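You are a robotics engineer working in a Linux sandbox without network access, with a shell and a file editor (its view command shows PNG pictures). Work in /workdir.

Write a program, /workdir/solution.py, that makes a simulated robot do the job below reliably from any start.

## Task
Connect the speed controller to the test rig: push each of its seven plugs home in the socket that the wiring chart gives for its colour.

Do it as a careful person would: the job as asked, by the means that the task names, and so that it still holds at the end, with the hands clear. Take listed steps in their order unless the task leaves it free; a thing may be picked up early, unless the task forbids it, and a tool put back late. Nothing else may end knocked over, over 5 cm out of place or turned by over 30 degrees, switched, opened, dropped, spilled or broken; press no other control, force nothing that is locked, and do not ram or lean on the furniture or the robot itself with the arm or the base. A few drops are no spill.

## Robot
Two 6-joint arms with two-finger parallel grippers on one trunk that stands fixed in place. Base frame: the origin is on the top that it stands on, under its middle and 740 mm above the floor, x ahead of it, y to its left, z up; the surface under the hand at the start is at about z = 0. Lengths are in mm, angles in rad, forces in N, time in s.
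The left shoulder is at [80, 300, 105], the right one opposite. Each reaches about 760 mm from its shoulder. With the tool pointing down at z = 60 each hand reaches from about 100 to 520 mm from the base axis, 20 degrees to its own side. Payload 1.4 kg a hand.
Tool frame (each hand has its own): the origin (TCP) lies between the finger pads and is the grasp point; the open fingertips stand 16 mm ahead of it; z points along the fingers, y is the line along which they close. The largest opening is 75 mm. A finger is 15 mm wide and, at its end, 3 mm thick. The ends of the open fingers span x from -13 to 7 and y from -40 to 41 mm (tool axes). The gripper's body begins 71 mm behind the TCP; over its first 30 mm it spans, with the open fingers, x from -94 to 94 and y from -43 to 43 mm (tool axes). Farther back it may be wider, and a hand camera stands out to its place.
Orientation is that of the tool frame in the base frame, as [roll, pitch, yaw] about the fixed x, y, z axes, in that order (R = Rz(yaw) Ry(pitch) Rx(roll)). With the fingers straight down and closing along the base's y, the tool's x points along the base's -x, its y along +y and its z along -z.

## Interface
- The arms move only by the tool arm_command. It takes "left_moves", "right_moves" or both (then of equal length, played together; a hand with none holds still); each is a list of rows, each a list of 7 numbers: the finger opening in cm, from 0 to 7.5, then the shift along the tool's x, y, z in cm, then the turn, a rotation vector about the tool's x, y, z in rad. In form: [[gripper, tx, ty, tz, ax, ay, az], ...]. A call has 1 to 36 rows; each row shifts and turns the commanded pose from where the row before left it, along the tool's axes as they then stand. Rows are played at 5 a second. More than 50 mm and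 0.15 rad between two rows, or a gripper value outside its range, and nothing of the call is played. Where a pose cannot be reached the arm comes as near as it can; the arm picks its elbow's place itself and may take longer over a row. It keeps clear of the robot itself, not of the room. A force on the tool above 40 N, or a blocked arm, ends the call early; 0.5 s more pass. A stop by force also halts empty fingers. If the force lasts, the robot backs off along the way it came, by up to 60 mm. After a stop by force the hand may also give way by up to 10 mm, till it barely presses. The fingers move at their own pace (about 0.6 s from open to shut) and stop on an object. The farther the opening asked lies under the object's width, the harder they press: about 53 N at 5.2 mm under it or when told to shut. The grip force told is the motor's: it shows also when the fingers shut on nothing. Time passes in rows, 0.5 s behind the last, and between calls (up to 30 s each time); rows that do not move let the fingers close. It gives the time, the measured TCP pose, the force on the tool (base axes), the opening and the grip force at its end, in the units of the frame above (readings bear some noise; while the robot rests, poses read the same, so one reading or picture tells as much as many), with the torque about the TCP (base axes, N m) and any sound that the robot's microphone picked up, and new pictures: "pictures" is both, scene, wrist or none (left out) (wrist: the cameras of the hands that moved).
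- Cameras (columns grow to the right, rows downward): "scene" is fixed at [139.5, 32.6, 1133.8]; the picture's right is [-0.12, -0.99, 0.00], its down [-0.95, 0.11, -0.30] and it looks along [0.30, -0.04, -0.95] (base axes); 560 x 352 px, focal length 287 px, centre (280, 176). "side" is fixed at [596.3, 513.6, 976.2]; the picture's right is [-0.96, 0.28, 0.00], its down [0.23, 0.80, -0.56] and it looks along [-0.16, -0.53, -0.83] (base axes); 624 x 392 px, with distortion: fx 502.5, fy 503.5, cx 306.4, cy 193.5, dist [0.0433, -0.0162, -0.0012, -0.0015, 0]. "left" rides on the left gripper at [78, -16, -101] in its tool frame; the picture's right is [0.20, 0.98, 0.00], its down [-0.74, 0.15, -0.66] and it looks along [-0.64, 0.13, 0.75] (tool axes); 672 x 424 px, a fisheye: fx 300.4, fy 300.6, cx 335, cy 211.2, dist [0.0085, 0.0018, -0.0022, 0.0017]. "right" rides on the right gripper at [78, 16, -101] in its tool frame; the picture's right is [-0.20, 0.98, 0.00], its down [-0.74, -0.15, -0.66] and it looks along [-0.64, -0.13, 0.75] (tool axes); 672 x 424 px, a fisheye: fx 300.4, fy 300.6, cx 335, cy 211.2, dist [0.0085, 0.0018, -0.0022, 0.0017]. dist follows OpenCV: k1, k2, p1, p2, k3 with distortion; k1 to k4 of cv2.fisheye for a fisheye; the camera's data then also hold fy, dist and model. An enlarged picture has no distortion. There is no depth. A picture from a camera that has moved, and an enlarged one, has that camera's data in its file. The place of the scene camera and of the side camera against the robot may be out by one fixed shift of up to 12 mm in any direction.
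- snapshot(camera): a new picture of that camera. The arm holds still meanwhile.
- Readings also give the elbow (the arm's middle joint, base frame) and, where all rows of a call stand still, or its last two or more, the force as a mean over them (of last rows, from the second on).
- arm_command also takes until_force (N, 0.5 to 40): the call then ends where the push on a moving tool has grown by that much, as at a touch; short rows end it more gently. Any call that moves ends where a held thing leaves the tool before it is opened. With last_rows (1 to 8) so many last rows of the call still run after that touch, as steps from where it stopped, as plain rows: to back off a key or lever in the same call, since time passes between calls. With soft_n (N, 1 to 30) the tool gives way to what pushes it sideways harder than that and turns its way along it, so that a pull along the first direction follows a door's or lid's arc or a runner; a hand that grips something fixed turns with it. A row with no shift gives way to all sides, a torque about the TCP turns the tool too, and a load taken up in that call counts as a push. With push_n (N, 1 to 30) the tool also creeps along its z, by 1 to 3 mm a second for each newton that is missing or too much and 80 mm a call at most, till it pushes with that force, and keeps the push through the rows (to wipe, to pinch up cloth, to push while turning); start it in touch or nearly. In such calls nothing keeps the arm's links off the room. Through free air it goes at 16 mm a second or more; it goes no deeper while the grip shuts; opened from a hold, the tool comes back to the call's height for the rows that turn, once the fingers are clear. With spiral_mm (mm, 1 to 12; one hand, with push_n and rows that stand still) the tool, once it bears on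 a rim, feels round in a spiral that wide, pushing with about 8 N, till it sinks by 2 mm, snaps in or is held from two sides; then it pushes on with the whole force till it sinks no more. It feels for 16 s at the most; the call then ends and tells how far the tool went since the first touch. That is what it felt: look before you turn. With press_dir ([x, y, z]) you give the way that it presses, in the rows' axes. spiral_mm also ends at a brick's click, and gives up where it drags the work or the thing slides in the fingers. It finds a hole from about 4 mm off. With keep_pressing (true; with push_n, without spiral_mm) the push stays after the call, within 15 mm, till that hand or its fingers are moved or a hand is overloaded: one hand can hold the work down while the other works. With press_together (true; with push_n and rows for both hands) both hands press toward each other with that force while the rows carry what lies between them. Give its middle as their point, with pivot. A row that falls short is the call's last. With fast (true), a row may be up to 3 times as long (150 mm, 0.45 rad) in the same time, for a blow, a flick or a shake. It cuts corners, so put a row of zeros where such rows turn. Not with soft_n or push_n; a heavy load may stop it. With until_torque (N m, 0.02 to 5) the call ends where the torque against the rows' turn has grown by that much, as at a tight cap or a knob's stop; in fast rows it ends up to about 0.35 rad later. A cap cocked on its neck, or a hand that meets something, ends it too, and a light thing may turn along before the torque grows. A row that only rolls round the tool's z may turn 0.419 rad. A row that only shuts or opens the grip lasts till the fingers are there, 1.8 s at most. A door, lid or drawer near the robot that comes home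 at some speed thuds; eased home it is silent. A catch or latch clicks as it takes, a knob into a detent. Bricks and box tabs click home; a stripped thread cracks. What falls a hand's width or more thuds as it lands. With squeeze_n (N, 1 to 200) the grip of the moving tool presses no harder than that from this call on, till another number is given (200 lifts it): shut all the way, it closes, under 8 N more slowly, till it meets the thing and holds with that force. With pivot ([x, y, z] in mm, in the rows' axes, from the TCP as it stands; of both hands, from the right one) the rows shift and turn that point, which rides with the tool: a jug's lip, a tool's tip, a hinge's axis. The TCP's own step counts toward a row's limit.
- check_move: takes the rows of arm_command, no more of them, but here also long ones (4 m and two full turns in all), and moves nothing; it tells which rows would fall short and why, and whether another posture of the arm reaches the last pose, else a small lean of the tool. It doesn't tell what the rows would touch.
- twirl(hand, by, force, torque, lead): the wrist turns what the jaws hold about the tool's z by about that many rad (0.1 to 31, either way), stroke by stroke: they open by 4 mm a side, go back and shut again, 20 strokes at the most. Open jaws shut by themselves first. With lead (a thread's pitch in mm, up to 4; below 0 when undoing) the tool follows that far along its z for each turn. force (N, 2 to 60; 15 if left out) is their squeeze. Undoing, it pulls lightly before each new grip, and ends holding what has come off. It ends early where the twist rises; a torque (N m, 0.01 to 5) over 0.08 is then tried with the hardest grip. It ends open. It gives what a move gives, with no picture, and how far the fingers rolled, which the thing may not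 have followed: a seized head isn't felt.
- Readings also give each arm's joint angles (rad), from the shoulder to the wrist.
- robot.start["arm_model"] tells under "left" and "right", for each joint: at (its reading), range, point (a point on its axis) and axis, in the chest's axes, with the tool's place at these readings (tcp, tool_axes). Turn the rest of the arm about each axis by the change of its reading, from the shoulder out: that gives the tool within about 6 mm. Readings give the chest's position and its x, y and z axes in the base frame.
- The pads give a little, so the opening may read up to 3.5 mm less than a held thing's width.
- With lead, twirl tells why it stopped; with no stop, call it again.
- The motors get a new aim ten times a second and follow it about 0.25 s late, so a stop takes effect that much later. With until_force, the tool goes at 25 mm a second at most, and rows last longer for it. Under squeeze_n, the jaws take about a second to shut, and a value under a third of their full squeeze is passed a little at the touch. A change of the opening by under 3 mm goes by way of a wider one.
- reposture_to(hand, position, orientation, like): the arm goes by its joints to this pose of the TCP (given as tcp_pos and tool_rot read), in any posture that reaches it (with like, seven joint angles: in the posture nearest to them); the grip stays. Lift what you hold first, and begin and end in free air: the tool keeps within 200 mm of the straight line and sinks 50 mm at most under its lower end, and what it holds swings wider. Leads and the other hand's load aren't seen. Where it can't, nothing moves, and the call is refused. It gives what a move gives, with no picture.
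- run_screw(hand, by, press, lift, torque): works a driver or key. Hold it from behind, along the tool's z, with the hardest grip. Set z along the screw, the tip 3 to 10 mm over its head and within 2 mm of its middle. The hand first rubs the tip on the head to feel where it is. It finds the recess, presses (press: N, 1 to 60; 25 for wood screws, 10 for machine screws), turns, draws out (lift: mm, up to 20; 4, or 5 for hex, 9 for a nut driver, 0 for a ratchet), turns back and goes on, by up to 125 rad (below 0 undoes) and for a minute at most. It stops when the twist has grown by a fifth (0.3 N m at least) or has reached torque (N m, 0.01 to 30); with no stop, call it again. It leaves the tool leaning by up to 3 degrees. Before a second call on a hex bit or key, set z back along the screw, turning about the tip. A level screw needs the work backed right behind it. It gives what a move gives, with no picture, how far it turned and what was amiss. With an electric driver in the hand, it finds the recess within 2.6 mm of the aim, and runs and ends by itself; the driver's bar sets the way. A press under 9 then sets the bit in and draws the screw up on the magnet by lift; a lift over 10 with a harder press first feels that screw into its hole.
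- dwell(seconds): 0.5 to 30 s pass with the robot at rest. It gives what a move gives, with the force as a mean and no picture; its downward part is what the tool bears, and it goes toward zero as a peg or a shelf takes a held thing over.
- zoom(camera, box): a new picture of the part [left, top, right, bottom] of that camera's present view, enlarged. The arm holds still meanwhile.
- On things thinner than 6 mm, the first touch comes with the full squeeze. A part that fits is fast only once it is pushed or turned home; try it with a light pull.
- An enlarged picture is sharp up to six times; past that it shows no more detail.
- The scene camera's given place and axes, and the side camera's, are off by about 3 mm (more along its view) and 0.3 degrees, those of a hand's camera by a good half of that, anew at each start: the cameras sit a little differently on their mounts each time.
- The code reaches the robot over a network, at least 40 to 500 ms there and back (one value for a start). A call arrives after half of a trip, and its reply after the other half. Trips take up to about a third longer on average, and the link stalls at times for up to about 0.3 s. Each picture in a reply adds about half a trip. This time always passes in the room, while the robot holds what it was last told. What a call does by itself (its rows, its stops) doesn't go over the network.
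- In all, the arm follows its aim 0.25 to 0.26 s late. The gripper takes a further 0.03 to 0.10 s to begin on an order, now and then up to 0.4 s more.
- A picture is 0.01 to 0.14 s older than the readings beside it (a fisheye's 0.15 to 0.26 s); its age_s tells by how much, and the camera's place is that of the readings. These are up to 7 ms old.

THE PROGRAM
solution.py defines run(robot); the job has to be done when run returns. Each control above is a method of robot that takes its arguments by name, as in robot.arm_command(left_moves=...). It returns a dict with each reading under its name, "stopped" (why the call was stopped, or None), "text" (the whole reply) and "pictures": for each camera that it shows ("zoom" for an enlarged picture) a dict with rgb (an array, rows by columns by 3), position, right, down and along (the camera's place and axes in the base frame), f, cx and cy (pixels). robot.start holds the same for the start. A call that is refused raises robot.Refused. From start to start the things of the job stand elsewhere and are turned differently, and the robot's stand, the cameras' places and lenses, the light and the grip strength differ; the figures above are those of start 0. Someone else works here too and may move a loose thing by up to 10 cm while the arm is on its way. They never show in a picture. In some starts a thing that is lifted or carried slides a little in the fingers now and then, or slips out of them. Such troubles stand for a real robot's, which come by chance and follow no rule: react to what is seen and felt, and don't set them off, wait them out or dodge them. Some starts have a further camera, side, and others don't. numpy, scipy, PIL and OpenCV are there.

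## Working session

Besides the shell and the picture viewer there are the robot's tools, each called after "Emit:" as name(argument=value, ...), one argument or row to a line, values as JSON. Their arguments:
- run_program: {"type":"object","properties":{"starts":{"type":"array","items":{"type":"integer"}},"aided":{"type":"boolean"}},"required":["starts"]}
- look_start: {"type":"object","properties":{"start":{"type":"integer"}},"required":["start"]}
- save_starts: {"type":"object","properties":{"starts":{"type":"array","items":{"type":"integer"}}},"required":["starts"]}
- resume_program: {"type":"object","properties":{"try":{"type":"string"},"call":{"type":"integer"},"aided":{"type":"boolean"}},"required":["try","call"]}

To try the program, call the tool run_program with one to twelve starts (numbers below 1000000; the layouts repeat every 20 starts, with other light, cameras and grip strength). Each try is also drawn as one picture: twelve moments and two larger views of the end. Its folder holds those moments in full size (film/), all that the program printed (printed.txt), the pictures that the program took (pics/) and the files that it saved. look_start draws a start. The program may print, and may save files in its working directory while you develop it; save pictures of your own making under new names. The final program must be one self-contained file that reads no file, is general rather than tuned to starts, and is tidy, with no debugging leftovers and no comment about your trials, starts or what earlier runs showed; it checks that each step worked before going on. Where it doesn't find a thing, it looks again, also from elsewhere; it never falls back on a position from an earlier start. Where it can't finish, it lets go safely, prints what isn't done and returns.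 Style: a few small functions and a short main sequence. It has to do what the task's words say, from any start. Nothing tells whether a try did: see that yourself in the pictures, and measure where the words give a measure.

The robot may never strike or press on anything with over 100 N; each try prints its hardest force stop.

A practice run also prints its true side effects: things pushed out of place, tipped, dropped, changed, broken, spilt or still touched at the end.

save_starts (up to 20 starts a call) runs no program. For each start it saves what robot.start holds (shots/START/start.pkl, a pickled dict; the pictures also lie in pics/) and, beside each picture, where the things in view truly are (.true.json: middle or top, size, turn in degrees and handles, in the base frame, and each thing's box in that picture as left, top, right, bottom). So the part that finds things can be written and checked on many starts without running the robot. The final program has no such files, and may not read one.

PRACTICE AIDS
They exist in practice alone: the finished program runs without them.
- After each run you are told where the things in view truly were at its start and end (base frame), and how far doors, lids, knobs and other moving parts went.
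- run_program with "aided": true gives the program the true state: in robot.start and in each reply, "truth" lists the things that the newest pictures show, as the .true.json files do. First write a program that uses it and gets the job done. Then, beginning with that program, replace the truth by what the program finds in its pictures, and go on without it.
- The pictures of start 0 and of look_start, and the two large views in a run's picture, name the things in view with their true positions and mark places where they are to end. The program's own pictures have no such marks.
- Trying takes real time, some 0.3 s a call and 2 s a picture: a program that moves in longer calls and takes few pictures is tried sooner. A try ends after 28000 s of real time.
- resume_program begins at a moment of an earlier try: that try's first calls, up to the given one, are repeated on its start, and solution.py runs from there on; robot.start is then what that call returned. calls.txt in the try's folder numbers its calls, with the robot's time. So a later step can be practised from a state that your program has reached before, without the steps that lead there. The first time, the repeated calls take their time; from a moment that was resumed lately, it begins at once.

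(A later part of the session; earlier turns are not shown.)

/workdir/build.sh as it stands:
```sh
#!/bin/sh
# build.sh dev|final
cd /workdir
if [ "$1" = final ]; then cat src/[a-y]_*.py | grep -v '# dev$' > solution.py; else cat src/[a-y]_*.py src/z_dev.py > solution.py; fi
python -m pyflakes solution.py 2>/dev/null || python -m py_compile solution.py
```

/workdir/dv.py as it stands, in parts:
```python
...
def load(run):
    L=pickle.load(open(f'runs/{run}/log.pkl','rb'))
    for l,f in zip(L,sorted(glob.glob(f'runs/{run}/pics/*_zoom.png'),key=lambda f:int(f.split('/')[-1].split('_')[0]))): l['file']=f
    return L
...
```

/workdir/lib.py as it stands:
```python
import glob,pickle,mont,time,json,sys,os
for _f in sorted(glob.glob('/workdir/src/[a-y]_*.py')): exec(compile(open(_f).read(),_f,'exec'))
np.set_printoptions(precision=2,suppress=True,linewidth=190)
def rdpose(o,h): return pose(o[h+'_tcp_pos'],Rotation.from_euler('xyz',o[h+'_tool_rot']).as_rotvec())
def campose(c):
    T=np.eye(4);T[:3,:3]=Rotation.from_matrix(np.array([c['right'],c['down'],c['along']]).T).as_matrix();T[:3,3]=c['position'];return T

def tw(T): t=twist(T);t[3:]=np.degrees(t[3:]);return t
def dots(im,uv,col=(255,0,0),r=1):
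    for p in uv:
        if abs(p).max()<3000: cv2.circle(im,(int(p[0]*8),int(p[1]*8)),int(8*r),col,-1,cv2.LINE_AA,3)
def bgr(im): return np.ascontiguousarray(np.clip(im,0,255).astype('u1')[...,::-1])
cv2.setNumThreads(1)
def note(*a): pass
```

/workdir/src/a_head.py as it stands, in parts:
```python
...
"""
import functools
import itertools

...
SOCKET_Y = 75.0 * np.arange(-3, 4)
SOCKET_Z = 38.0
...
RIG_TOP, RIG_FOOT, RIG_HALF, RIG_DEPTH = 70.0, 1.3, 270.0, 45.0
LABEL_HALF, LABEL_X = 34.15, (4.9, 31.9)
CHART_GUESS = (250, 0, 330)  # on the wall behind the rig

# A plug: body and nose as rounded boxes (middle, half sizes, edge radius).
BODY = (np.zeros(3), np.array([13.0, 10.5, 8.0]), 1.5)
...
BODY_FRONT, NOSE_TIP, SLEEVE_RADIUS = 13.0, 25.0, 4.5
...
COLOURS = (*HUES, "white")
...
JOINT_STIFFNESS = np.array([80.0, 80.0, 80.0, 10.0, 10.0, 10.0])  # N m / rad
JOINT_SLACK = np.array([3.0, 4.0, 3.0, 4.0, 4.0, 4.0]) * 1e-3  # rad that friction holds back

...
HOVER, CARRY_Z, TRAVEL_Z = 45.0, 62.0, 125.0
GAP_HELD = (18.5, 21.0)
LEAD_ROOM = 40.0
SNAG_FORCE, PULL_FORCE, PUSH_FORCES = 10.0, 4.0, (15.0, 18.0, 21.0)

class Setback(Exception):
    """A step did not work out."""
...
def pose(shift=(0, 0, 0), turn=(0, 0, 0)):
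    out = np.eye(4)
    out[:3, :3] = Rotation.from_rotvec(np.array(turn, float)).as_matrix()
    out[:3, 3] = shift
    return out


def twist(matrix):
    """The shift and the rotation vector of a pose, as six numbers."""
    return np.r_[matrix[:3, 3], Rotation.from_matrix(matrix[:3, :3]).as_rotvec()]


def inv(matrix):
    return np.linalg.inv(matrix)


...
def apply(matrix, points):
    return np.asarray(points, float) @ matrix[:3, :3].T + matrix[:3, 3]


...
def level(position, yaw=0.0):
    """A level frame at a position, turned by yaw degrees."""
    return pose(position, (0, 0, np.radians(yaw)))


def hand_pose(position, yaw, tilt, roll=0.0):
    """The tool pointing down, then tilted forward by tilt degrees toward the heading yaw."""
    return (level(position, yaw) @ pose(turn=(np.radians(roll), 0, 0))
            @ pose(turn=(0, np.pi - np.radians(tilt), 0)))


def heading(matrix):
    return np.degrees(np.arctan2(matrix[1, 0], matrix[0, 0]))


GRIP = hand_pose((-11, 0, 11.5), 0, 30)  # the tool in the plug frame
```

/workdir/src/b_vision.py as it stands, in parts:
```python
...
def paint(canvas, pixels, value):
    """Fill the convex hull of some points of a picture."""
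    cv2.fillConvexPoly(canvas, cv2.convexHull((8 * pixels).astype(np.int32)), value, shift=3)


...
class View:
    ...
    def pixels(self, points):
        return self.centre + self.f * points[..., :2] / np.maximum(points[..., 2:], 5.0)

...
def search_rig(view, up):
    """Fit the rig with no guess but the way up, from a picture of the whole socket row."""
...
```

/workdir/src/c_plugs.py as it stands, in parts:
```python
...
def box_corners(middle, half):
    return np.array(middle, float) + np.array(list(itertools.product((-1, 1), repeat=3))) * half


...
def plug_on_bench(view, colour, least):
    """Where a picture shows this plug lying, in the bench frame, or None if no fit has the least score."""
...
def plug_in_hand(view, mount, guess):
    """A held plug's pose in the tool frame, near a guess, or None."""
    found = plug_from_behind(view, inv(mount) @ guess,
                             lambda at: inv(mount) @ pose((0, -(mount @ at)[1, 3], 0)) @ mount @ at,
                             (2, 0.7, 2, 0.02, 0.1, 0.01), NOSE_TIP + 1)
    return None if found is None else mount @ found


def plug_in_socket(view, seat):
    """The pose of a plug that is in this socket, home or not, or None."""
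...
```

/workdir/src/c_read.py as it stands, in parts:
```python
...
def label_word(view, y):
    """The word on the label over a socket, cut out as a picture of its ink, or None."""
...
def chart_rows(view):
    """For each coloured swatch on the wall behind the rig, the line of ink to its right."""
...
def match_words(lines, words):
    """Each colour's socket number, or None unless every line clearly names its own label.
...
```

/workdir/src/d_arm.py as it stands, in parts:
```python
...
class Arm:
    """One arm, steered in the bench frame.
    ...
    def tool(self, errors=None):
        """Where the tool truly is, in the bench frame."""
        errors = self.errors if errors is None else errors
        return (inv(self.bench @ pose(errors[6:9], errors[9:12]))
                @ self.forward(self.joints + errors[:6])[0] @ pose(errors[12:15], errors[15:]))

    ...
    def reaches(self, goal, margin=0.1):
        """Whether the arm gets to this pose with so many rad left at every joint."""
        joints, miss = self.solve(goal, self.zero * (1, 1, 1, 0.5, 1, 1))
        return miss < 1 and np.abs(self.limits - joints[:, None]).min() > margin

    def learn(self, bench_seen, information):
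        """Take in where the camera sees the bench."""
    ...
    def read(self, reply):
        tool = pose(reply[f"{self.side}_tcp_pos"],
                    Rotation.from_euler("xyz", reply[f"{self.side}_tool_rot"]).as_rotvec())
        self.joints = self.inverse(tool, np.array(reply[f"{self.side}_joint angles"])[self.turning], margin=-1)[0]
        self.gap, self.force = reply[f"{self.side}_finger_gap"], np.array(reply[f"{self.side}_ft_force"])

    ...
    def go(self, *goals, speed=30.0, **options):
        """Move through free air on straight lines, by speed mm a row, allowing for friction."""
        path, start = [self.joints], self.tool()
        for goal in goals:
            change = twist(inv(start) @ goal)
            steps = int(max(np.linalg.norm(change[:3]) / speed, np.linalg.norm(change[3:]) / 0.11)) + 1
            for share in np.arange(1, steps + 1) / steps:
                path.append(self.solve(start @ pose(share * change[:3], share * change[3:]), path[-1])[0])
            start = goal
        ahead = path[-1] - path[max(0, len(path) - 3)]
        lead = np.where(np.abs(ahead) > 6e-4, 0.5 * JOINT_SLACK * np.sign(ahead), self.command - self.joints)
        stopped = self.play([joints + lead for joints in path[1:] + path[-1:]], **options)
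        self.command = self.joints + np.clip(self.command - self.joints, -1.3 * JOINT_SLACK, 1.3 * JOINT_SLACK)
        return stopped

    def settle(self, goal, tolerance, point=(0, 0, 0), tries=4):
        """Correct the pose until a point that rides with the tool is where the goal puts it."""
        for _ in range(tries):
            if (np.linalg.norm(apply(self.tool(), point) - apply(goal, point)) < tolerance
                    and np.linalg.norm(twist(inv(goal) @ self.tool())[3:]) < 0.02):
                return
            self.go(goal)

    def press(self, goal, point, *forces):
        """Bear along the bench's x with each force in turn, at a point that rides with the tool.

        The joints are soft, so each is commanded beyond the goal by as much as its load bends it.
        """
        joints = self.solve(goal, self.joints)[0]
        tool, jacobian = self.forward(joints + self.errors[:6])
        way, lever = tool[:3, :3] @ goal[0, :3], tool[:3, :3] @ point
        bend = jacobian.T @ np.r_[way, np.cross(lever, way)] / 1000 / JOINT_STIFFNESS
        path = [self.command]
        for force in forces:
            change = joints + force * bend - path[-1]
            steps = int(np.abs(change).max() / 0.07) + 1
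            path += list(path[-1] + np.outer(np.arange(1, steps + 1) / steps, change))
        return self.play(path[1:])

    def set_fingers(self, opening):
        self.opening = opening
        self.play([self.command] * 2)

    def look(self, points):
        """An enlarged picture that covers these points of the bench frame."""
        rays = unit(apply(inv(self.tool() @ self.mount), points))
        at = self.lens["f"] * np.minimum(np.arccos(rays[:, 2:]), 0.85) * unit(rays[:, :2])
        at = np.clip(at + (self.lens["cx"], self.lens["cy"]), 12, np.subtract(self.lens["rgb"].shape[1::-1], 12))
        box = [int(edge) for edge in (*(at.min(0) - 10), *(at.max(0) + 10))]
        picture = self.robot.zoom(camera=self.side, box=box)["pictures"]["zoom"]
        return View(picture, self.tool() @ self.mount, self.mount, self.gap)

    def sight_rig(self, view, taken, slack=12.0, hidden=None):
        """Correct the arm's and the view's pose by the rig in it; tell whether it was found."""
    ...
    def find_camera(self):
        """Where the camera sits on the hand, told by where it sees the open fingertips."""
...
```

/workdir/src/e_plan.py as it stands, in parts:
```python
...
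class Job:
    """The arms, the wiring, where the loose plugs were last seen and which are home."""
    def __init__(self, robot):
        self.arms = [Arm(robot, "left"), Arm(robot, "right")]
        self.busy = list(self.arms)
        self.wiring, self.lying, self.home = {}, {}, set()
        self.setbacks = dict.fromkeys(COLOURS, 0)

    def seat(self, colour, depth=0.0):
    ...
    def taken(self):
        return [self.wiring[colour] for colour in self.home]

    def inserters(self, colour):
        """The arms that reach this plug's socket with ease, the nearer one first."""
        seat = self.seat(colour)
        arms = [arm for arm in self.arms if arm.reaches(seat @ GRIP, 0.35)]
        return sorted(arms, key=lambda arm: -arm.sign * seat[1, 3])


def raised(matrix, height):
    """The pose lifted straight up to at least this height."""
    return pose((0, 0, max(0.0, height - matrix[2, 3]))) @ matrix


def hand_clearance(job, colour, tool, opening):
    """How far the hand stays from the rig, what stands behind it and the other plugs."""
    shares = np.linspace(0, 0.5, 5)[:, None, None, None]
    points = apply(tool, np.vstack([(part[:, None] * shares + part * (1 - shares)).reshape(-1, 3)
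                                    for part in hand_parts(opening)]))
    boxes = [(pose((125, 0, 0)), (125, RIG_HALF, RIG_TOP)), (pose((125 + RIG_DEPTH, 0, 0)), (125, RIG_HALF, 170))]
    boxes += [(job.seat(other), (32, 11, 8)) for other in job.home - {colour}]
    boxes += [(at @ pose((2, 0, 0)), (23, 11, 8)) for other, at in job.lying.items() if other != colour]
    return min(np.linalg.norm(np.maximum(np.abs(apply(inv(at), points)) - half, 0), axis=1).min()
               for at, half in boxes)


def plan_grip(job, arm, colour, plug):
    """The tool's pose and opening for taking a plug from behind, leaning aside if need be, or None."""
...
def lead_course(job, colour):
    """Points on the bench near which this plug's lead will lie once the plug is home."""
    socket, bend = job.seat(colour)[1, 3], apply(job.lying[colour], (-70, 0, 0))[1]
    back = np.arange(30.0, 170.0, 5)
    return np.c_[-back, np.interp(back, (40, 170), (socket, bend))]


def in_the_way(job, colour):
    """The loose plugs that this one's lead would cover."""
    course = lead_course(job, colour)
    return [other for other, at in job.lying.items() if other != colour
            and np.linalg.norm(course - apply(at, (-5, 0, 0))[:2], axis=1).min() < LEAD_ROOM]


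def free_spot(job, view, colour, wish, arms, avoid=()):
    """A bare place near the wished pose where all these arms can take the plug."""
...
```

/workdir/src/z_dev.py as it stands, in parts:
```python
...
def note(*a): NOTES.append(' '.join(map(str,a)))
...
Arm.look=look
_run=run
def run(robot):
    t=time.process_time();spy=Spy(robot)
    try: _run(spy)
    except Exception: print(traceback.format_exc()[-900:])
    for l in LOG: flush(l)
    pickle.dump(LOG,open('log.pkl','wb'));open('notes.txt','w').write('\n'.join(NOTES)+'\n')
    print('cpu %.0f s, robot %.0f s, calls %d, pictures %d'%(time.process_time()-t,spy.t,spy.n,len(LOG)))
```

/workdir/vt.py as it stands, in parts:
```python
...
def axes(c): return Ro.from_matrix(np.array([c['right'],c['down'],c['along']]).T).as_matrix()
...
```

```bash
cd /workdir && cat > t_elbow.py <<'E'
from lib import *
st=pickle.load(open('shots/7/start.pkl','rb'))
def links(arm,j):
    chain=np.eye(4);pts=[]
    for (p,a),ang in zip(arm.axes,j-arm.zero):
        pts.append(apply(chain,p));l=pose(p,a*ang);l[:3,3]-=l[:3,:3]@p;chain=chain@l
    return np.array(pts)
class R: start=st
def make(side):
    arm=Arm(R,side);arm.log=[]
    def play(targets,**k):
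        for j in targets: arm.log.append(np.r_[links(arm,j)[2,:2],links(arm,j)[3,1],np.abs(arm.limits-j[:,None]).min(),np.abs(j-arm.joints).max()]);arm.joints=arm.command=j
    arm.play=play;return arm
def go(arm,name,*g):
    arm.log=[];arm.go(*g);L=np.array(arm.log);s=arm.sign
    print('   %-26s elbow x %4.0f out %3.0f wrist out %3.0f limit %.2f step %.2f miss %.0f'%(name,L[:,0].min(),(s*L[:,1]).max(),(s*L[:,2]).max(),L[:,3].min(),L[:,4].max(),np.linalg.norm(tw(inv(g[-1])@arm.tool()))))
if __name__=='__main__':
    arm=make('right')
    for p in ((250,310,130,0),(230,320,170,10),(380,300,240,60)): go(arm,str(p),hand_pose((p[0],-p[1],p[2]),0,p[3]))
    for p in ((300,90,200,40),(260,60,190,36),(330,150,220,35),(230,20,180,28)): go(arm,str(p),hand_pose((p[0],-p[1],p[2]),8,p[3]))
    for face,y0 in ((490,70),(390,20)):
        arm.bench=level((face,y0,0));print('face',face,'wall at',y0-500,'elbow may be out to',500-y0-80)
        go(arm,'park',hand_pose((-190,-340,185),0,15))
        for x in (-190,-130,-280):
            for y in (170,300,60): go(arm,'look %d %d'%(x,y),hand_pose((x,-y,190),0,15))
        go(arm,'park',hand_pose((-190,-340,185),0,15))
    arm=make('left')
    for face,y0 in ((490,70),(390,20)):
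        arm.bench=level((face,y0,0));print('left face',face)
        go(arm,'rig',inv(arm.bench)@hand_pose((300,90,200),-8,40))
        for y,tilt in ((110,68),(40,72),(190,64)):
            go(arm,'labels',hand_pose((-110,y-20,220),-8,30));go(arm,'chart',hand_pose((-130,y,420),-.1*y,tilt));go(arm,'down',hand_pose((-170,130,230),0,25))
E
python t_elbow.py
```

```text
   (250, 310, 130, 0)         elbow x   42 out 301 wrist out 310 limit 0.15 step 0.17 miss 1
   (230, 320, 170, 10)        elbow x  -12 out 296 wrist out 319 limit 0.13 step 0.11 miss 1
   (380, 300, 240, 60)        elbow x  -51 out 300 wrist out 315 limit 0.20 step 0.15 miss 0
   (300, 90, 200, 40)         elbow x  -50 out 345 wrist out 283 limit 0.55 step 0.13 miss 0
   (260, 60, 190, 36)         elbow x   50 out 314 wrist out 112 limit 0.43 step 0.09 miss 0
   (330, 150, 220, 35)        elbow x   39 out 318 wrist out 181 limit 0.44 step 0.11 miss 1
   (230, 20, 180, 28)         elbow x   44 out 313 wrist out 159 limit 0.29 step 0.10 miss 0
face 490 wall at -430 elbow may be out to 350
   park                       elbow x   28 out 318 wrist out 273 limit 0.21 step 0.13 miss 0
   look -190 170              elbow x   45 out 304 wrist out 246 limit 0.13 step 0.12 miss 0
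   look -190 300              elbow x   48 out 303 wrist out 236 limit 0.15 step 0.10 miss 0
   look -190 60               elbow x   57 out 301 wrist out 210 limit 0.04 step 0.15 miss 14
   look -130 170              elbow x  145 out 242 wrist out 110 limit 0.07 step 0.08 miss 0
   look -130 300              elbow x  104 out 290 wrist out 235 limit 0.14 step 0.08 miss 0
   look -130 60               elbow x  111 out 284 wrist out 209 limit 0.04 step 0.30 miss 29
   look -280 170              elbow x   57 out 304 wrist out 110 limit 0.09 step 0.24 miss 1
   look -280 300              elbow x  -21 out 342 wrist out 238 limit 0.08 step 0.13 miss 1
   look -280 60               elbow x   -4 out 341 wrist out 212 limit 0.04 step 0.14 miss 6
   park                       elbow x   36 out 309 wrist out 273 limit 0.08 step 0.12 miss 1
face 390 wall at -480 elbow may be out to 400
   park                       elbow x  -51 out 304 wrist out 317 limit 0.08 step 0.10 miss 1
   look -190 170              elbow x  -52 out 347 wrist out 293 limit 0.08 step 0.20 miss 1
   look -190 300              elbow x  -50 out 348 wrist out 283 limit 0.06 step 0.18 miss 1
   look -190 60               elbow x  -39 out 347 wrist out 259 limit 0.06 step 0.18 miss 0
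   look -130 170              elbow x   52 out 306 wrist out 160 limit 0.08 step 0.10 miss 0
   look -130 300              elbow x    1 out 317 wrist out 282 limit 0.15 step 0.13 miss 0
   look -130 60               elbow x    7 out 316 wrist out 257 limit 0.08 step 0.13 miss 0
   look -280 170              elbow x   32 out 381 wrist out 158 limit 0.04 step 0.12 miss 26
   look -280 300              elbow x  -97 out 419 wrist out 287 limit 0.04 step 0.32 miss 57
   look -280 60               elbow x  -56 out 413 wrist out 264 limit 0.04 step 0.35 miss 13
   park                       elbow x  -59 out 375 wrist out 318 limit 0.04 step 0.21 miss 1
left face 490
   rig                        elbow x   43 out 320 wrist out 275 limit 0.23 step 0.12 miss 1
   labels                     elbow x   48 out 312 wrist out 182 limit 0.37 step 0.12 miss 0
   chart                      elbow x   22 out 322 wrist out 240 limit 0.38 step 0.07 miss 2
   down                       elbow x   24 out 320 wrist out 237 limit 0.20 step 0.07 miss 1
   labels                     elbow x   65 out 298 wrist out 192 limit 0.23 step 0.07 miss 1
   chart                      elbow x   54 out 307 wrist out 172 limit 0.34 step 0.07 miss 2
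   down                       elbow x   46 out 310 wrist out 212 limit 0.20 step 0.11 miss 1
   labels                     elbow x   54 out 302 wrist out 254 limit 0.27 step 0.12 miss 1
   chart                      elbow x   22 out 304 wrist out 302 limit 0.35 step 0.09 miss 1
   down                       elbow x   19 out 310 wrist out 291 limit 0.20 step 0.12 miss 1
left face 390
   rig                        elbow x   40 out 319 wrist out 190 limit 0.29 step 0.12 miss 1
   labels                     elbow x   47 out 314 wrist out 138 limit 0.28 step 0.14 miss 0
   chart                      elbow x   35 out 345 wrist out 213 limit 0.19 step 0.09 miss 1
   down                       elbow x   28 out 342 wrist out 205 limit 0.04 step 0.10 miss 1
   labels                     elbow x   40 out 324 wrist out 146 limit 0.09 step 0.08 miss 1
   chart                      elbow x   67 out 277 wrist out 119 limit 0.04 step 0.11 miss 0
   down                       elbow x   27 out 338 wrist out 167 limit 0.04 step 0.11 miss 0
   labels                     elbow x    4 out 339 wrist out 215 limit 0.14 step 0.16 miss 0
   chart                      elbow x  -21 out 351 wrist out 287 limit 0.23 step 0.10 miss 0
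   down                       elbow x  -12 out 359 wrist out 274 limit 0.04 step 0.12 miss 1
```

```bash
cd /workdir && cat > t_elbow2.py <<'E'
from t_elbow import *
arm=make('right')
for face,y0 in ((490,70),(440,20),(390,20)):
    arm.bench=level((face,y0,0));print('face',face,'may be out to',500-y0-80)
    for x in (-175,-150,-125,-95,-65):
        row=[]
        for y in (-350,-300,-250,-150):
            plug=level((x,y,8));arm.joints=arm.command=arm.zero
            ok=arm.reaches(plug@GRIP)
            arm.go(hand_pose((-190,y,190),0,15));arm.log=[]
            arm.go(pose((0,0,110))@plug@GRIP,plug@GRIP);j=arm.joints[1]
            arm.go(pose((0,0,55))@plug@GRIP,level((-53,-150,62))@GRIP,speed=12)
            row.append('%s %.2f %3.0f'%('ok' if ok else 'no',j,(-np.array(arm.log)[:,1]).max()))
        print('  ',x,' | '.join(row))
    for x,z,t in ((-190,190,15),(-130,160,12),(-200,135,0)):
        for y in (170,300,60): go(arm,'look %d %d'%(x,y),hand_pose((x,-y,z),0,t))
E
python t_elbow2.py
```

```text
face 490 may be out to 350
   -175 ok -0.33 313 | ok -0.28 325 | ok -0.17 327 | ok 0.10 286
   -150 ok -0.22 308 | ok -0.17 316 | ok -0.09 315 | ok 0.15 276
   -125 ok -0.11 303 | ok -0.07 308 | ok -0.00 304 | ok 0.21 266
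   -95 ok 0.00 302 | ok 0.04 303 | ok 0.10 297 | ok 0.29 256
   -65 ok 0.11 301 | ok 0.14 302 | ok 0.20 295 | ok 0.37 252
   look -190 170              elbow x  101 out 266 wrist out 110 limit 0.13 step 0.12 miss 1
   look -190 300              elbow x   48 out 303 wrist out 236 limit 0.15 step 0.10 miss 0
   look -190 60               elbow x   57 out 301 wrist out 210 limit 0.04 step 0.15 miss 14
   look -130 170              elbow x  146 out 242 wrist out 108 limit 0.08 step 0.11 miss 0
   look -130 300              elbow x  110 out 289 wrist out 234 limit 0.21 step 0.08 miss 0
   look -130 60               elbow x  117 out 282 wrist out 208 limit 0.04 step 0.19 miss 16
   look -200 170              elbow x  130 out 249 wrist out 101 limit 0.10 step 0.23 miss 0
   look -200 300              elbow x   89 out 293 wrist out 230 limit 0.16 step 0.09 miss 1
   look -200 60               elbow x   96 out 287 wrist out 203 limit 0.04 step 0.13 miss 6
face 440 may be out to 400
   -175 ok -0.58 320 | ok -0.59 329 | ok -0.50 352 | ok -0.18 339
   -150 ok -0.45 315 | ok -0.46 322 | ok -0.38 337 | ok -0.11 326
   -125 ok -0.32 311 | ok -0.33 315 | ok -0.28 325 | ok -0.04 313
   -95 ok -0.19 306 | ok -0.20 308 | ok -0.15 319 | ok 0.04 302
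   -65 ok -0.07 302 | ok -0.07 306 | ok -0.04 317 | ok 0.13 300
   look -190 170              elbow x   47 out 311 wrist out 160 limit 0.14 step 0.13 miss 1
   look -190 300              elbow x   -8 out 321 wrist out 282 limit 0.14 step 0.13 miss 0
   look -190 60               elbow x   -1 out 321 wrist out 258 limit 0.08 step 0.14 miss 0
   look -130 170              elbow x   90 out 282 wrist out 157 limit 0.12 step 0.09 miss 0
   look -130 300              elbow x   54 out 300 wrist out 282 limit 0.26 step 0.10 miss 0
   look -130 60               elbow x   58 out 300 wrist out 256 limit 0.15 step 0.11 miss 0
   look -200 170              elbow x   74 out 291 wrist out 151 limit 0.17 step 0.13 miss 1
   look -200 300              elbow x   32 out 305 wrist out 280 limit 0.16 step 0.11 miss 1
   look -200 60               elbow x   37 out 305 wrist out 253 limit 0.14 step 0.12 miss 1
face 390 may be out to 400
   -175 ok -0.88 344 | ok -0.90 359 | ok -0.74 394 | ok -0.29 365
   -150 ok -0.72 337 | ok -0.74 347 | ok -0.62 370 | ok -0.24 352
   -125 ok -0.58 330 | ok -0.59 337 | ok -0.50 352 | ok -0.18 339
   -95 ok -0.42 324 | ok -0.43 327 | ok -0.36 341 | ok -0.10 327
   -65 ok -0.28 318 | ok -0.28 319 | ok -0.23 339 | ok -0.02 324
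   look -190 170              elbow x   26 out 336 wrist out 160 limit 0.08 step 0.14 miss 1
   look -190 300              elbow x  -50 out 348 wrist out 283 limit 0.06 step 0.18 miss 1
   look -190 60               elbow x  -39 out 347 wrist out 259 limit 0.06 step 0.18 miss 0
   look -130 170              elbow x   55 out 303 wrist out 158 limit 0.10 step 0.10 miss 0
   look -130 300              elbow x    6 out 314 wrist out 282 limit 0.23 step 0.12 miss 1
   look -130 60               elbow x   12 out 314 wrist out 256 limit 0.17 step 0.13 miss 0
   look -200 170              elbow x   43 out 315 wrist out 151 limit 0.16 step 0.12 miss 1
   look -200 300              elbow x  -16 out 326 wrist out 280 limit 0.11 step 0.14 miss 1
   look -200 60               elbow x   -9 out 325 wrist out 253 limit 0.11 step 0.15 miss 1
```

```bash
cd /workdir && python - <<'E'
def sub(p,*pairs):
    s=open(p).read()
    for a,b in zip(pairs[::2],pairs[1::2]):
        assert s.count(a)==1,(p,a,s.count(a));s=s.replace(a,b)
    open(p,'w').write(s)
sub('src/a_head.py','import functools\n','import contextlib\nimport functools\n',
'CHART_GUESS = (250, 0, 330)  # on the wall behind the rig\n','CHART_GUESS = (250, 0, 330)  # on the wall behind the rig\nSIDE_WALL = -500.0\n',
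'JOINT_SLACK = np','LEAN_LIMIT = -0.7  # rad; an upper arm that leans back farther swings its elbow into the side wall\nJOINT_SLACK = np')
sub('src/d_arm.py',
'return miss < 1 and np.abs(self.limits - joints[:, None]).min() > margin','return miss < 1 and joints[1] > LEAN_LIMIT and np.abs(self.limits - joints[:, None]).min() > margin',
'''        self.command = self.joints + np.clip(self.command - self.joints, -1.3 * JOINT_SLACK, 1.3 * JOINT_SLACK)
        return stopped
''','''        self.command = self.joints + np.clip(self.command - self.joints, -1.3 * JOINT_SLACK, 1.3 * JOINT_SLACK)
        if stopped:
            raise Setback(f"the {self.side} arm was stopped: {stopped}")
''',
'        return self.play(path[1:])\n','        self.play(path[1:])\n',
'''    def look(self, points):''','''    def holds_plug(self):
        return self.opening == 0 and GAP_HELD[0] < self.gap < GAP_HELD[1]

    def look(self, points):''')
sub('src/e_plan.py',
'''        self.arms = [Arm(robot, "left"), Arm(robot, "right")]
        self.busy = list(self.arms)
        self.wiring, self.lying, self.home = {}, {}, set()
        self.setbacks = dict.fromkeys(COLOURS, 0)
''','''        self.arms, self.active = [Arm(robot, "left"), Arm(robot, "right")], None
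        self.troubles = (Setback, robot.Refused)
        self.wiring, self.lying, self.first_y = {}, {}, {}
        self.home, self.laid_aside = set(), set()
        self.setbacks = dict.fromkeys(COLOURS, 0)
''',
'''    def inserters(self''','''    def missing(self):
        return [colour for colour in COLOURS if colour not in self.home and colour not in self.lying]

    def inserters(self''',
'''    boxes = [(pose((125, 0, 0)), (125, RIG_HALF, RIG_TOP)), (pose((125 + RIG_DEPTH, 0, 0)), (125, RIG_HALF, 170))]
''','''    boxes = [(pose((125, 0, 0)), (125, RIG_HALF, RIG_TOP)), (pose((125 + RIG_DEPTH, 0, 0)), (125, RIG_HALF, 170)),
             (pose((0, SIDE_WALL - 200, 0)), (999, 220, 999))]
''',
'from the rig, what stands behind it and the other plugs','from the rig, what stands behind it, the wall and the other plugs',
'(socket, bend))]','(socket, np.clip(bend, socket - 50, socket + 50)))]',
'''def in_the_way(job, colour):
    """The loose plugs that this one's lead would cover."""''','''def in_the_way(job, colour, room=LEAD_ROOM):
    """The loose plugs that this one's lead would cover or come close to."""''',
'''axis=1).min() < LEAD_ROOM]
''','''axis=1).min() < room]


def waits_for(job, colour, other):
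    """Where two leads must cross, the inner one goes first; the other way round they would twist."""
    crossing = (job.first_y[colour] - job.first_y[other]) * (job.wiring[colour] - job.wiring[other]) < 0
    return crossing and abs(job.first_y[other]) < abs(job.first_y[colour])


def next_colour(job):
    """The plug that waits for the fewest others and covers the fewest that could go before it."""
    def trouble(colour):
        covered = [other for other in in_the_way(job, colour, 65) if not waits_for(job, other, colour)]
        return (job.setbacks[colour] // 3, sum(waits_for(job, colour, other) for other in job.lying),
                len(covered), abs(job.first_y[colour]))
    return min(job.lying, key=trouble)


def arm_for(job, colour):
    """An arm that can take the plug, if possible one that also reaches its socket."""
    plug, able = job.lying[colour], job.inserters(colour)
    near = sorted(job.arms, key=lambda arm: -arm.sign * plug[1, 3])
    for arm in sorted(near, key=lambda arm: arm not in able):
        if plan_grip(job, arm, colour, plug):
            return arm
    return near[0]
''')
E
cat > src/f_steps.py <<'E'


# ---------------------------------------------------------------- looking round

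def take_turn(job, arm):
    """Let this arm alone, or none, work over the bench: draw back the other if it is out."""
    other = job.active
    if other not in (None, arm):
        other.opening = 75.0
        other.go(raised(other.tool(), TRAVEL_Z), inv(other.bench) @ hand_pose((290, 325 * other.sign, 185), 0, 15))
    job.active = arm


def calibrate_camera(arm):
    """Correct the hand camera's given place, by the fingertips against three backgrounds."""
    places = []
    for x, y, z, tilt in ((260, 310, 130, 0), (400, 260, 240, 60), (250, 320, 170, 10)):
        arm.go(hand_pose((x, y * arm.sign, z), 0, tilt))
        places.append(arm.find_camera())
    note('    mount shift', (np.array(places) - arm.mount[:3, 3]).round(1).tolist())  # dev
    arm.mount = pose(np.median(places, axis=0) - arm.mount[:3, 3]) @ arm.mount


def find_rig(arm):
    """Fix the arm's bench frame.  Till then, its poses are in the base frame."""
    for x, y, z, tilt in ((300, 90, 200, 40), (260, 60, 190, 36), (330, 150, 220, 35), (230, 20, 180, 28)):
        arm.go(hand_pose((x, y * arm.sign, z), -8 * arm.sign, tilt))
        view = arm.look(box_corners((x + 190, 0, 35), (0, 420, 45)))
        seen, share, information = search_rig(view, view.camera[2, :3])
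        note(arm.side, 'rig share %.2f' % share)  # dev
        if share > 0.9:
            bench = view.camera @ seen
            arm.bench = level((*bench[:2, 3], 0), heading(bench))
            arm.learn(seen, information)
            return
    raise Setback("the rig was not found")


def read_wiring(arm):
    """Each colour's socket, by the labels and the chart; from other places if the words are not clear."""
    for y, z, tilt in ((110, 420, 68), (40, 420, 72), (190, 420, 64), (90, 370, 76), (140, 450, 70)):
        arm.go(hand_pose((-110, y - 20, 220), -8, 30))
        words = []
        for group in np.split(SOCKET_Y, (2, 5)):
            view = arm.look(box_corners((18, group.mean(), 45), (25, 120, 35)))
            arm.sight_rig(view, (), 25)
            words += [label_word(view, socket) for socket in group]
        arm.go(hand_pose((-130, y, z), -0.1 * y, tilt))
        wiring = match_words(chart_rows(arm.look(box_corners(CHART_GUESS, (0, 330, 200)))), words)
        arm.go(hand_pose((-150, 130, 220), 0, 28))
        if wiring:
            return wiring
    raise Setback("the wiring chart could not be read")


def look_over(job, arm, y, x=-190, z=190, tilt=15):
    """Look down on the bench round y and note where the loose plugs lie."""
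    take_turn(job, arm)
    arm.opening = 75.0
    arm.go(raised(arm.tool(), TRAVEL_Z), hand_pose((x, arm.sign * max(arm.sign * y, 60), z), 0, tilt))
    view = arm.look(box_corners((x + 5 * tilt + 10, y, 0), (125, 210, 0)))
    arm.sight_rig(view, job.taken(), 25)
    for colour in set(COLOURS) - job.home:
        found = plug_on_bench(view, colour, 0.45)
        if found is not None:
            job.lying[colour] = found
            job.first_y.setdefault(colour, found[1, 3])
            note('    see [%d]' % view.n, colour, view.score, tw(found)[[0, 1, 2, 3, 5]])  # dev
    return view


def search(job):
    """Look for the plugs whose place is not known, from one place after another."""
    for place, y in itertools.product(((-190, 190, 15), (-130, 160, 12), (-200, 135, 0)), (170, 40, 310)):
        for arm in sorted(job.arms, key=lambda arm: arm is not job.active):
            if job.missing():
                look_over(job, arm, arm.sign * y, *place)


def look_at_socket(job, arm, colour):
    """The pose of the plug in this colour's socket, or None; of two looks, the one that is deeper."""
    seat, seen = job.seat(colour), []
    take_turn(job, arm)
    arm.opening = 75.0
    for offset in ((-50, 0, 85), (-25, 12 * arm.sign, 55)):
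        arm.go(raised(arm.tool(), 100), pose(offset) @ seat @ GRIP)
        view = arm.look(box_corners(seat[:3, 3], (30, 75, 35)))
        arm.sight_rig(view, job.taken())
        plug = plug_in_socket(view, seat)
        note('  check [%d]' % view.n, colour, view.score, None if plug is None else tw(inv(seat) @ plug)[:3])  # dev
        if plug is not None and plug[0, 3] > seat[0, 3] - HOME_GAP:
            return plug
        seen += [] if plug is None else [plug]
    return max(seen, key=lambda plug: plug[0, 3], default=None)


# ---------------------------------------------------------------- handling a plug

def measure_grip(arm, grip):
    """Where the held plug sits in the hand, if it is held well."""
    view = arm.look(apply(arm.tool() @ grip, box_corners((0, 0, 0), (22, 22, 18))))
    found = plug_in_hand(view, arm.mount, grip)
    note('    in hand [%d]' % view.n, view.score, None if found is None else tw(GRIP @ found)[[0, 1, 2, 4]], 'gap', arm.gap)  # dev
    if found is None or not arm.holds_plug() or (np.abs(twist(GRIP @ found)) > (7, 3, 6, 0.2, 0.25, 0.2)).any():
        raise Setback("it does not sit well in the fingers")
    return found


def grasp(arm, tool):
    """Come down to this pose and shut the fingers on the plug."""
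    arm.go(pose((0, 0, 25)) @ tool, tool, speed=15)
    arm.settle(tool, 1.5, tries=3)
    arm.set_fingers(0)
    note('    closed', arm.gap, tw(inv(tool) @ arm.tool()))  # dev
    if not arm.holds_plug():
        raise Setback("the fingers did not close on the plug alone")


def pick(job, arm, colour):
    """Take the plug off the bench, looking at it again from close by till it is where it was thought."""
    plug, steady = job.lying.pop(colour), False
    for _ in range(4):
        tool, arm.opening = plan_grip(job, arm, colour, plug) or (None, arm.opening)
        if tool is None:
            raise Setback("the hand cannot get at it")
        if steady:
            return grasp(arm, tool)
        above = pose((0, 0, HOVER)) @ tool
        arm.go(*[raised(above, TRAVEL_Z)] * int(arm.tool()[2, 3] > TRAVEL_Z), above)
        view = arm.look(np.vstack([apply(plug, box_corners((0, 0, 0), (50, 50, 0))),
                                   box_corners((0, apply(plug, (40, 0, 0))[1], SOCKET_Z), (0, 60, 20))]))
        arm.sight_rig(view, job.taken())
        found = plug_on_bench(view, colour, 0.35)
        if found is None:
            break
        note('    plug [%d]' % view.n, view.score, tw(inv(plug) @ found), 'opening', arm.opening)  # dev
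        steady = (np.linalg.norm(found[:3, 3] - plug[:3, 3]) < 12 and found[:3, 0] @ plug[:3, 0] > 0.95)
        plug = found
    raise Setback("it is no longer where it was")


def carry(arm, goal):
    """Lift the plug over the others, clear of the rig, and bring it to the goal."""
    start = raised(arm.tool() @ inv(GRIP), CARRY_Z)
    clear = pose((min(0.0, -60 - start[0, 3]), 0, 0)) @ start
    arm.go(*(at @ GRIP for at in (start, clear, raised(goal, CARRY_Z), goal)), speed=12, until_force=SNAG_FORCE)
    note('    carried', arm.force, 'gap', arm.gap)  # dev
    if not arm.holds_plug():
        raise Setback("it slipped on the way")


def let_go(arm):
    """Open the fingers and draw them up and away."""
    arm.set_fingers(32.0)
    arm.go(pose((0, 0, HOVER)) @ arm.tool() @ pose((0, 0, -10)), speed=15)


def lay_down(arm, spot):
    carry(arm, pose((0, 0, 6)) @ spot)
    arm.go(spot @ GRIP, speed=3)
    let_go(arm)


def line_up(job, arm, colour, grip):
    """Bring the nose to the socket's mouth, measuring plug and socket on the way."""
    for depth, slack in ((-40, 8), (-16, 0)):
        arm.settle(job.seat(colour, depth) @ inv(grip), 2, tries=2)
        grip = measure_grip(arm, grip)
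        view = arm.look(box_corners(job.seat(colour, BODY_FRONT)[:3, 3], (0, 120, 40)))
        held = np.zeros_like(view.hand)
        paint(held, view.pixels(apply(inv(arm.mount) @ grip, box_corners((3, 0, 0), (25, 12, 10)))), 1.0)
        if not arm.sight_rig(view, job.taken(), slack, held):
            raise Setback("the socket is not to be seen")
    nose = apply(grip, (NOSE_TIP, 0, 0))
    for _ in range(5):
        arm.go(job.seat(colour, -14) @ inv(grip))
        miss = apply(inv(job.seat(colour)) @ arm.tool(), nose)
        if np.linalg.norm(miss[1:]) < 0.6:
            break
    note('    tip', miss - (25, 0, 0), _)  # dev
    return grip


def push_home(job, arm, colour, grip):
    """Push the lined-up plug in till it snaps and try it with a light pull; tell whether it holds."""
    def press(depth, *forces):
        if not arm.holds_plug():
            raise Setback("it slipped at the socket")
        arm.press(job.seat(colour, depth) @ inv(grip), apply(grip, (20, 0, 0)), *forces)
        note('    press', round(depth, 1), forces, 'tip', apply(inv(job.seat(colour)) @ arm.tool() @ grip, (25, 0, 0)) - (25, 0, 0), arm.force)  # dev
        return (inv(job.seat(colour)) @ arm.tool() @ grip)[0, 3]

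    before = len(arm.heard)
    press(-10, 1, 2, 2)
    if press(-6, 3, 4, 5, 6, 6) > -7.5:
        for force in PUSH_FORCES:
            rest = press(0, force, force, 0)
            if "snap" in arm.heard[before:]:
                break
        press(rest, -PULL_FORCE, -PULL_FORCE)
        if press(rest, 0, 0) > rest - 2.5 and arm.heard.rfind("snap", before) > arm.heard.rfind("pop", before):
            return True
    press(-18, -PULL_FORCE, 0, 0)
    return False


def insert(job, arm, colour):
    """Seat the plug that is held in front of its socket."""
    grip = inv(GRIP)
    for _ in range(3):
        grip = line_up(job, arm, colour, grip)
        if push_home(job, arm, colour, grip):
            job.home.add(colour)
            return let_go(arm)
    raise Setback("it does not go home")


def put_back(arm, place):
    """After a setback, bring what is still held back to its place, or else just down, and lift the hand."""
    if arm.opening == 0 and arm.gap > 10 and arm.tool()[2, 3] > 26:
        with contextlib.suppress(Setback):
            carry(arm, pose((0, 0, 6)) @ place)
        with contextlib.suppress(Setback):
            here = arm.tool() @ inv(GRIP)
            low = level((min(here[0, 3], -45), here[1, 3], 10), heading(here)) @ GRIP
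            arm.go(raised(low, arm.tool()[2, 3]), low, speed=6, until_force=SNAG_FORCE)
    let_go(arm)


@contextlib.contextmanager
def attempt(job, arm, colour, place):
    """Run a step on a plug; if it fails, put the plug back and find out where things lie now."""
    try:
        yield
    except job.troubles as trouble:
        print(f"{colour} plug: {trouble}")
        note('!!', colour, trouble)  # dev
        job.setbacks[colour] += 1
        job.lying.pop(colour, None)
        put_back(arm, place)
        look_over(job, arm, place[1, 3])
        search(job)


# ---------------------------------------------------------------- the job

def survey(job):
    """Find the rig with both arms, read the wiring and find the plugs."""
    for arm in job.arms:
        calibrate_camera(arm)
    for arm in reversed(job.arms):
        take_turn(job, arm)
        find_rig(arm)
    job.wiring = read_wiring(job.active)
    search(job)


def move_plug(job, colour, wish, takers=(), avoid=()):
    """Lay a plug on a free spot near the wished pose, where the takers can get at it too."""
    arm, plug = arm_for(job, colour), job.lying[colour]
    with attempt(job, arm, colour, plug):
        view = look_over(job, arm, (plug[1, 3] + 2 * wish[1, 3]) / 3)
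        spot = free_spot(job, view, colour, wish, [arm, *takers], avoid)
        pick(job, arm, colour)
        lay_down(arm, spot)
        look_over(job, arm, spot[1, 3])
        search(job)


def work_on(job, colour):
    """Do the next thing for this plug: clear its way, pass it to the other hand, or seat it."""
    blockers = [other for other in in_the_way(job, colour) if other not in job.laid_aside]
    arm, able, plug = arm_for(job, colour), job.inserters(colour), job.lying[colour]
    note('==', colour, 'subject', blockers[0] if blockers else colour, arm.side, 'blockers', blockers)  # dev
    if blockers:
        job.laid_aside.add(blockers[0])
        move_plug(job, blockers[0], job.lying[blockers[0]], avoid=lead_course(job, colour))
    elif arm not in able:
        wish = level((-120, job.seat(colour)[1, 3] - 90 * able[0].sign, 8), 15 * able[0].sign)
        move_plug(job, colour, wish, able[:1])
    else:
        with attempt(job, arm, colour, plug):
            look_over(job, arm, plug[1, 3])
            pick(job, arm, colour)
            carry(arm, job.seat(colour, -40))
            insert(job, arm, colour)


def check_sockets(job):
    """Look at the socket of every plug that is not on the bench; seat again one that is not quite in."""
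    for colour in sorted(set(COLOURS) - set(job.lying), key=job.wiring.get):
        arm = job.inserters(colour)[0]
        plug = look_at_socket(job, arm, colour)
        if plug is None:
            job.home.discard(colour)
        elif colour not in job.home or plug[0, 3] < -BODY_FRONT - HOME_GAP:
            job.home.discard(colour)
            with attempt(job, arm, colour, level((-80, plug[1, 3], 8))):
                arm.opening = 36.0
                grasp(arm, job.seat(colour, plug[0, 3] + BODY_FRONT) @ GRIP)
                insert(job, arm, colour)
    for arm in job.arms:
        arm.heard = ""
    search(job)


def connect_all(job):
    """Seat plug after plug; check the sockets when one is heard to pop out, and at the end."""
    for _ in range(MOST_STEPS):
        if not job.lying or any("pop" in arm.heard for arm in job.arms):
            check_sockets(job)
        if not job.lying:
            return
        work_on(job, next_colour(job))


def run(robot):
    job = Job(robot)
    try:
        survey(job)
        connect_all(job)
    except job.troubles as trouble:
        print(f"Giving up: {trouble}")
    with contextlib.suppress(*job.troubles):
        take_turn(job, None)
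    undone = [colour for colour in COLOURS if colour not in job.home]
    print("Not connected: " + ", ".join(undone) if undone else "All seven plugs are home.")
E
python - <<'E'
p='/workdir/src/a_head.py';s=open(p).read()
s=s.replace("LEAD_ROOM = 40.0\n","HOME_GAP = 2.0  # a plug that stands out farther is not home\nLEAD_ROOM = 40.0\nMOST_STEPS = 30\n")
open(p,'w').write(s)
p='/workdir/src/z_dev.py';s=open(p).read()
s=s.replace("_run=run\n",'''_play=Arm.play;WALL=[999.]
def play(s,targets,**k):
    if s.side=='right':
        for j in targets:
            chain=np.eye(4)
            for (p,a),ang in list(zip(s.axes,j-s.zero))[:2]:
                l=pose(p,a*ang);l[:3,3]-=l[:3,:3]@p;chain=chain@l
            ELBOW.append(apply(chain,s.axes[2][0])[1])
        WALL[0]=s.bench[1,3]-500
    return _play(s,targets,**k)
ELBOW=[];Arm.play=play
_run=run
''').replace("print('cpu %.0f s,","print('elbow room %.0f'%(min(ELBOW)-WALL[0]-57), ''.join(n.split()[1][0]+('' if n.split()[1]==n.split()[3] else '(%s)'%n.split()[3][0]) for n in NOTES if n.startswith('==')), 'cpu %.0f s,")
open(p,'w').write(s)
E
cat > t_elbow3.py <<'E'
from t_elbow import *
arm=make('right')
for p in ((260, 310, 130, 0), (400, 260, 240, 60), (250, 320, 170, 10)): go(arm,str(p),hand_pose((p[0],-p[1],p[2]),0,p[3]))
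for p in ((300, 90, 200, 40), (260, 60, 190, 36), (330, 150, 220, 35), (230, 20, 180, 28)): go(arm,str(p),hand_pose((p[0],-p[1],p[2]),8,p[3]))
go(arm,'park',hand_pose((290,-325,185),0,15))
E
python t_elbow3.py; ./build.sh dev
```

```text
   (260, 310, 130, 0)         elbow x   51 out 301 wrist out 310 limit 0.15 step 0.16 miss 1
   (400, 260, 240, 60)        elbow x  -28 out 316 wrist out 305 limit 0.24 step 0.13 miss 0
   (250, 320, 170, 10)        elbow x  -27 out 313 wrist out 319 limit 0.15 step 0.15 miss 1
   (300, 90, 200, 40)         elbow x   -6 out 333 wrist out 293 limit 0.20 step 0.14 miss 1
   (260, 60, 190, 36)         elbow x   50 out 314 wrist out 112 limit 0.43 step 0.09 miss 0
   (330, 150, 220, 35)        elbow x   39 out 318 wrist out 181 limit 0.44 step 0.11 miss 1
   (230, 20, 180, 28)         elbow x   44 out 313 wrist out 159 limit 0.29 step 0.10 miss 0
   park                       elbow x    7 out 327 wrist out 323 limit 0.20 step 0.14 miss 0
```

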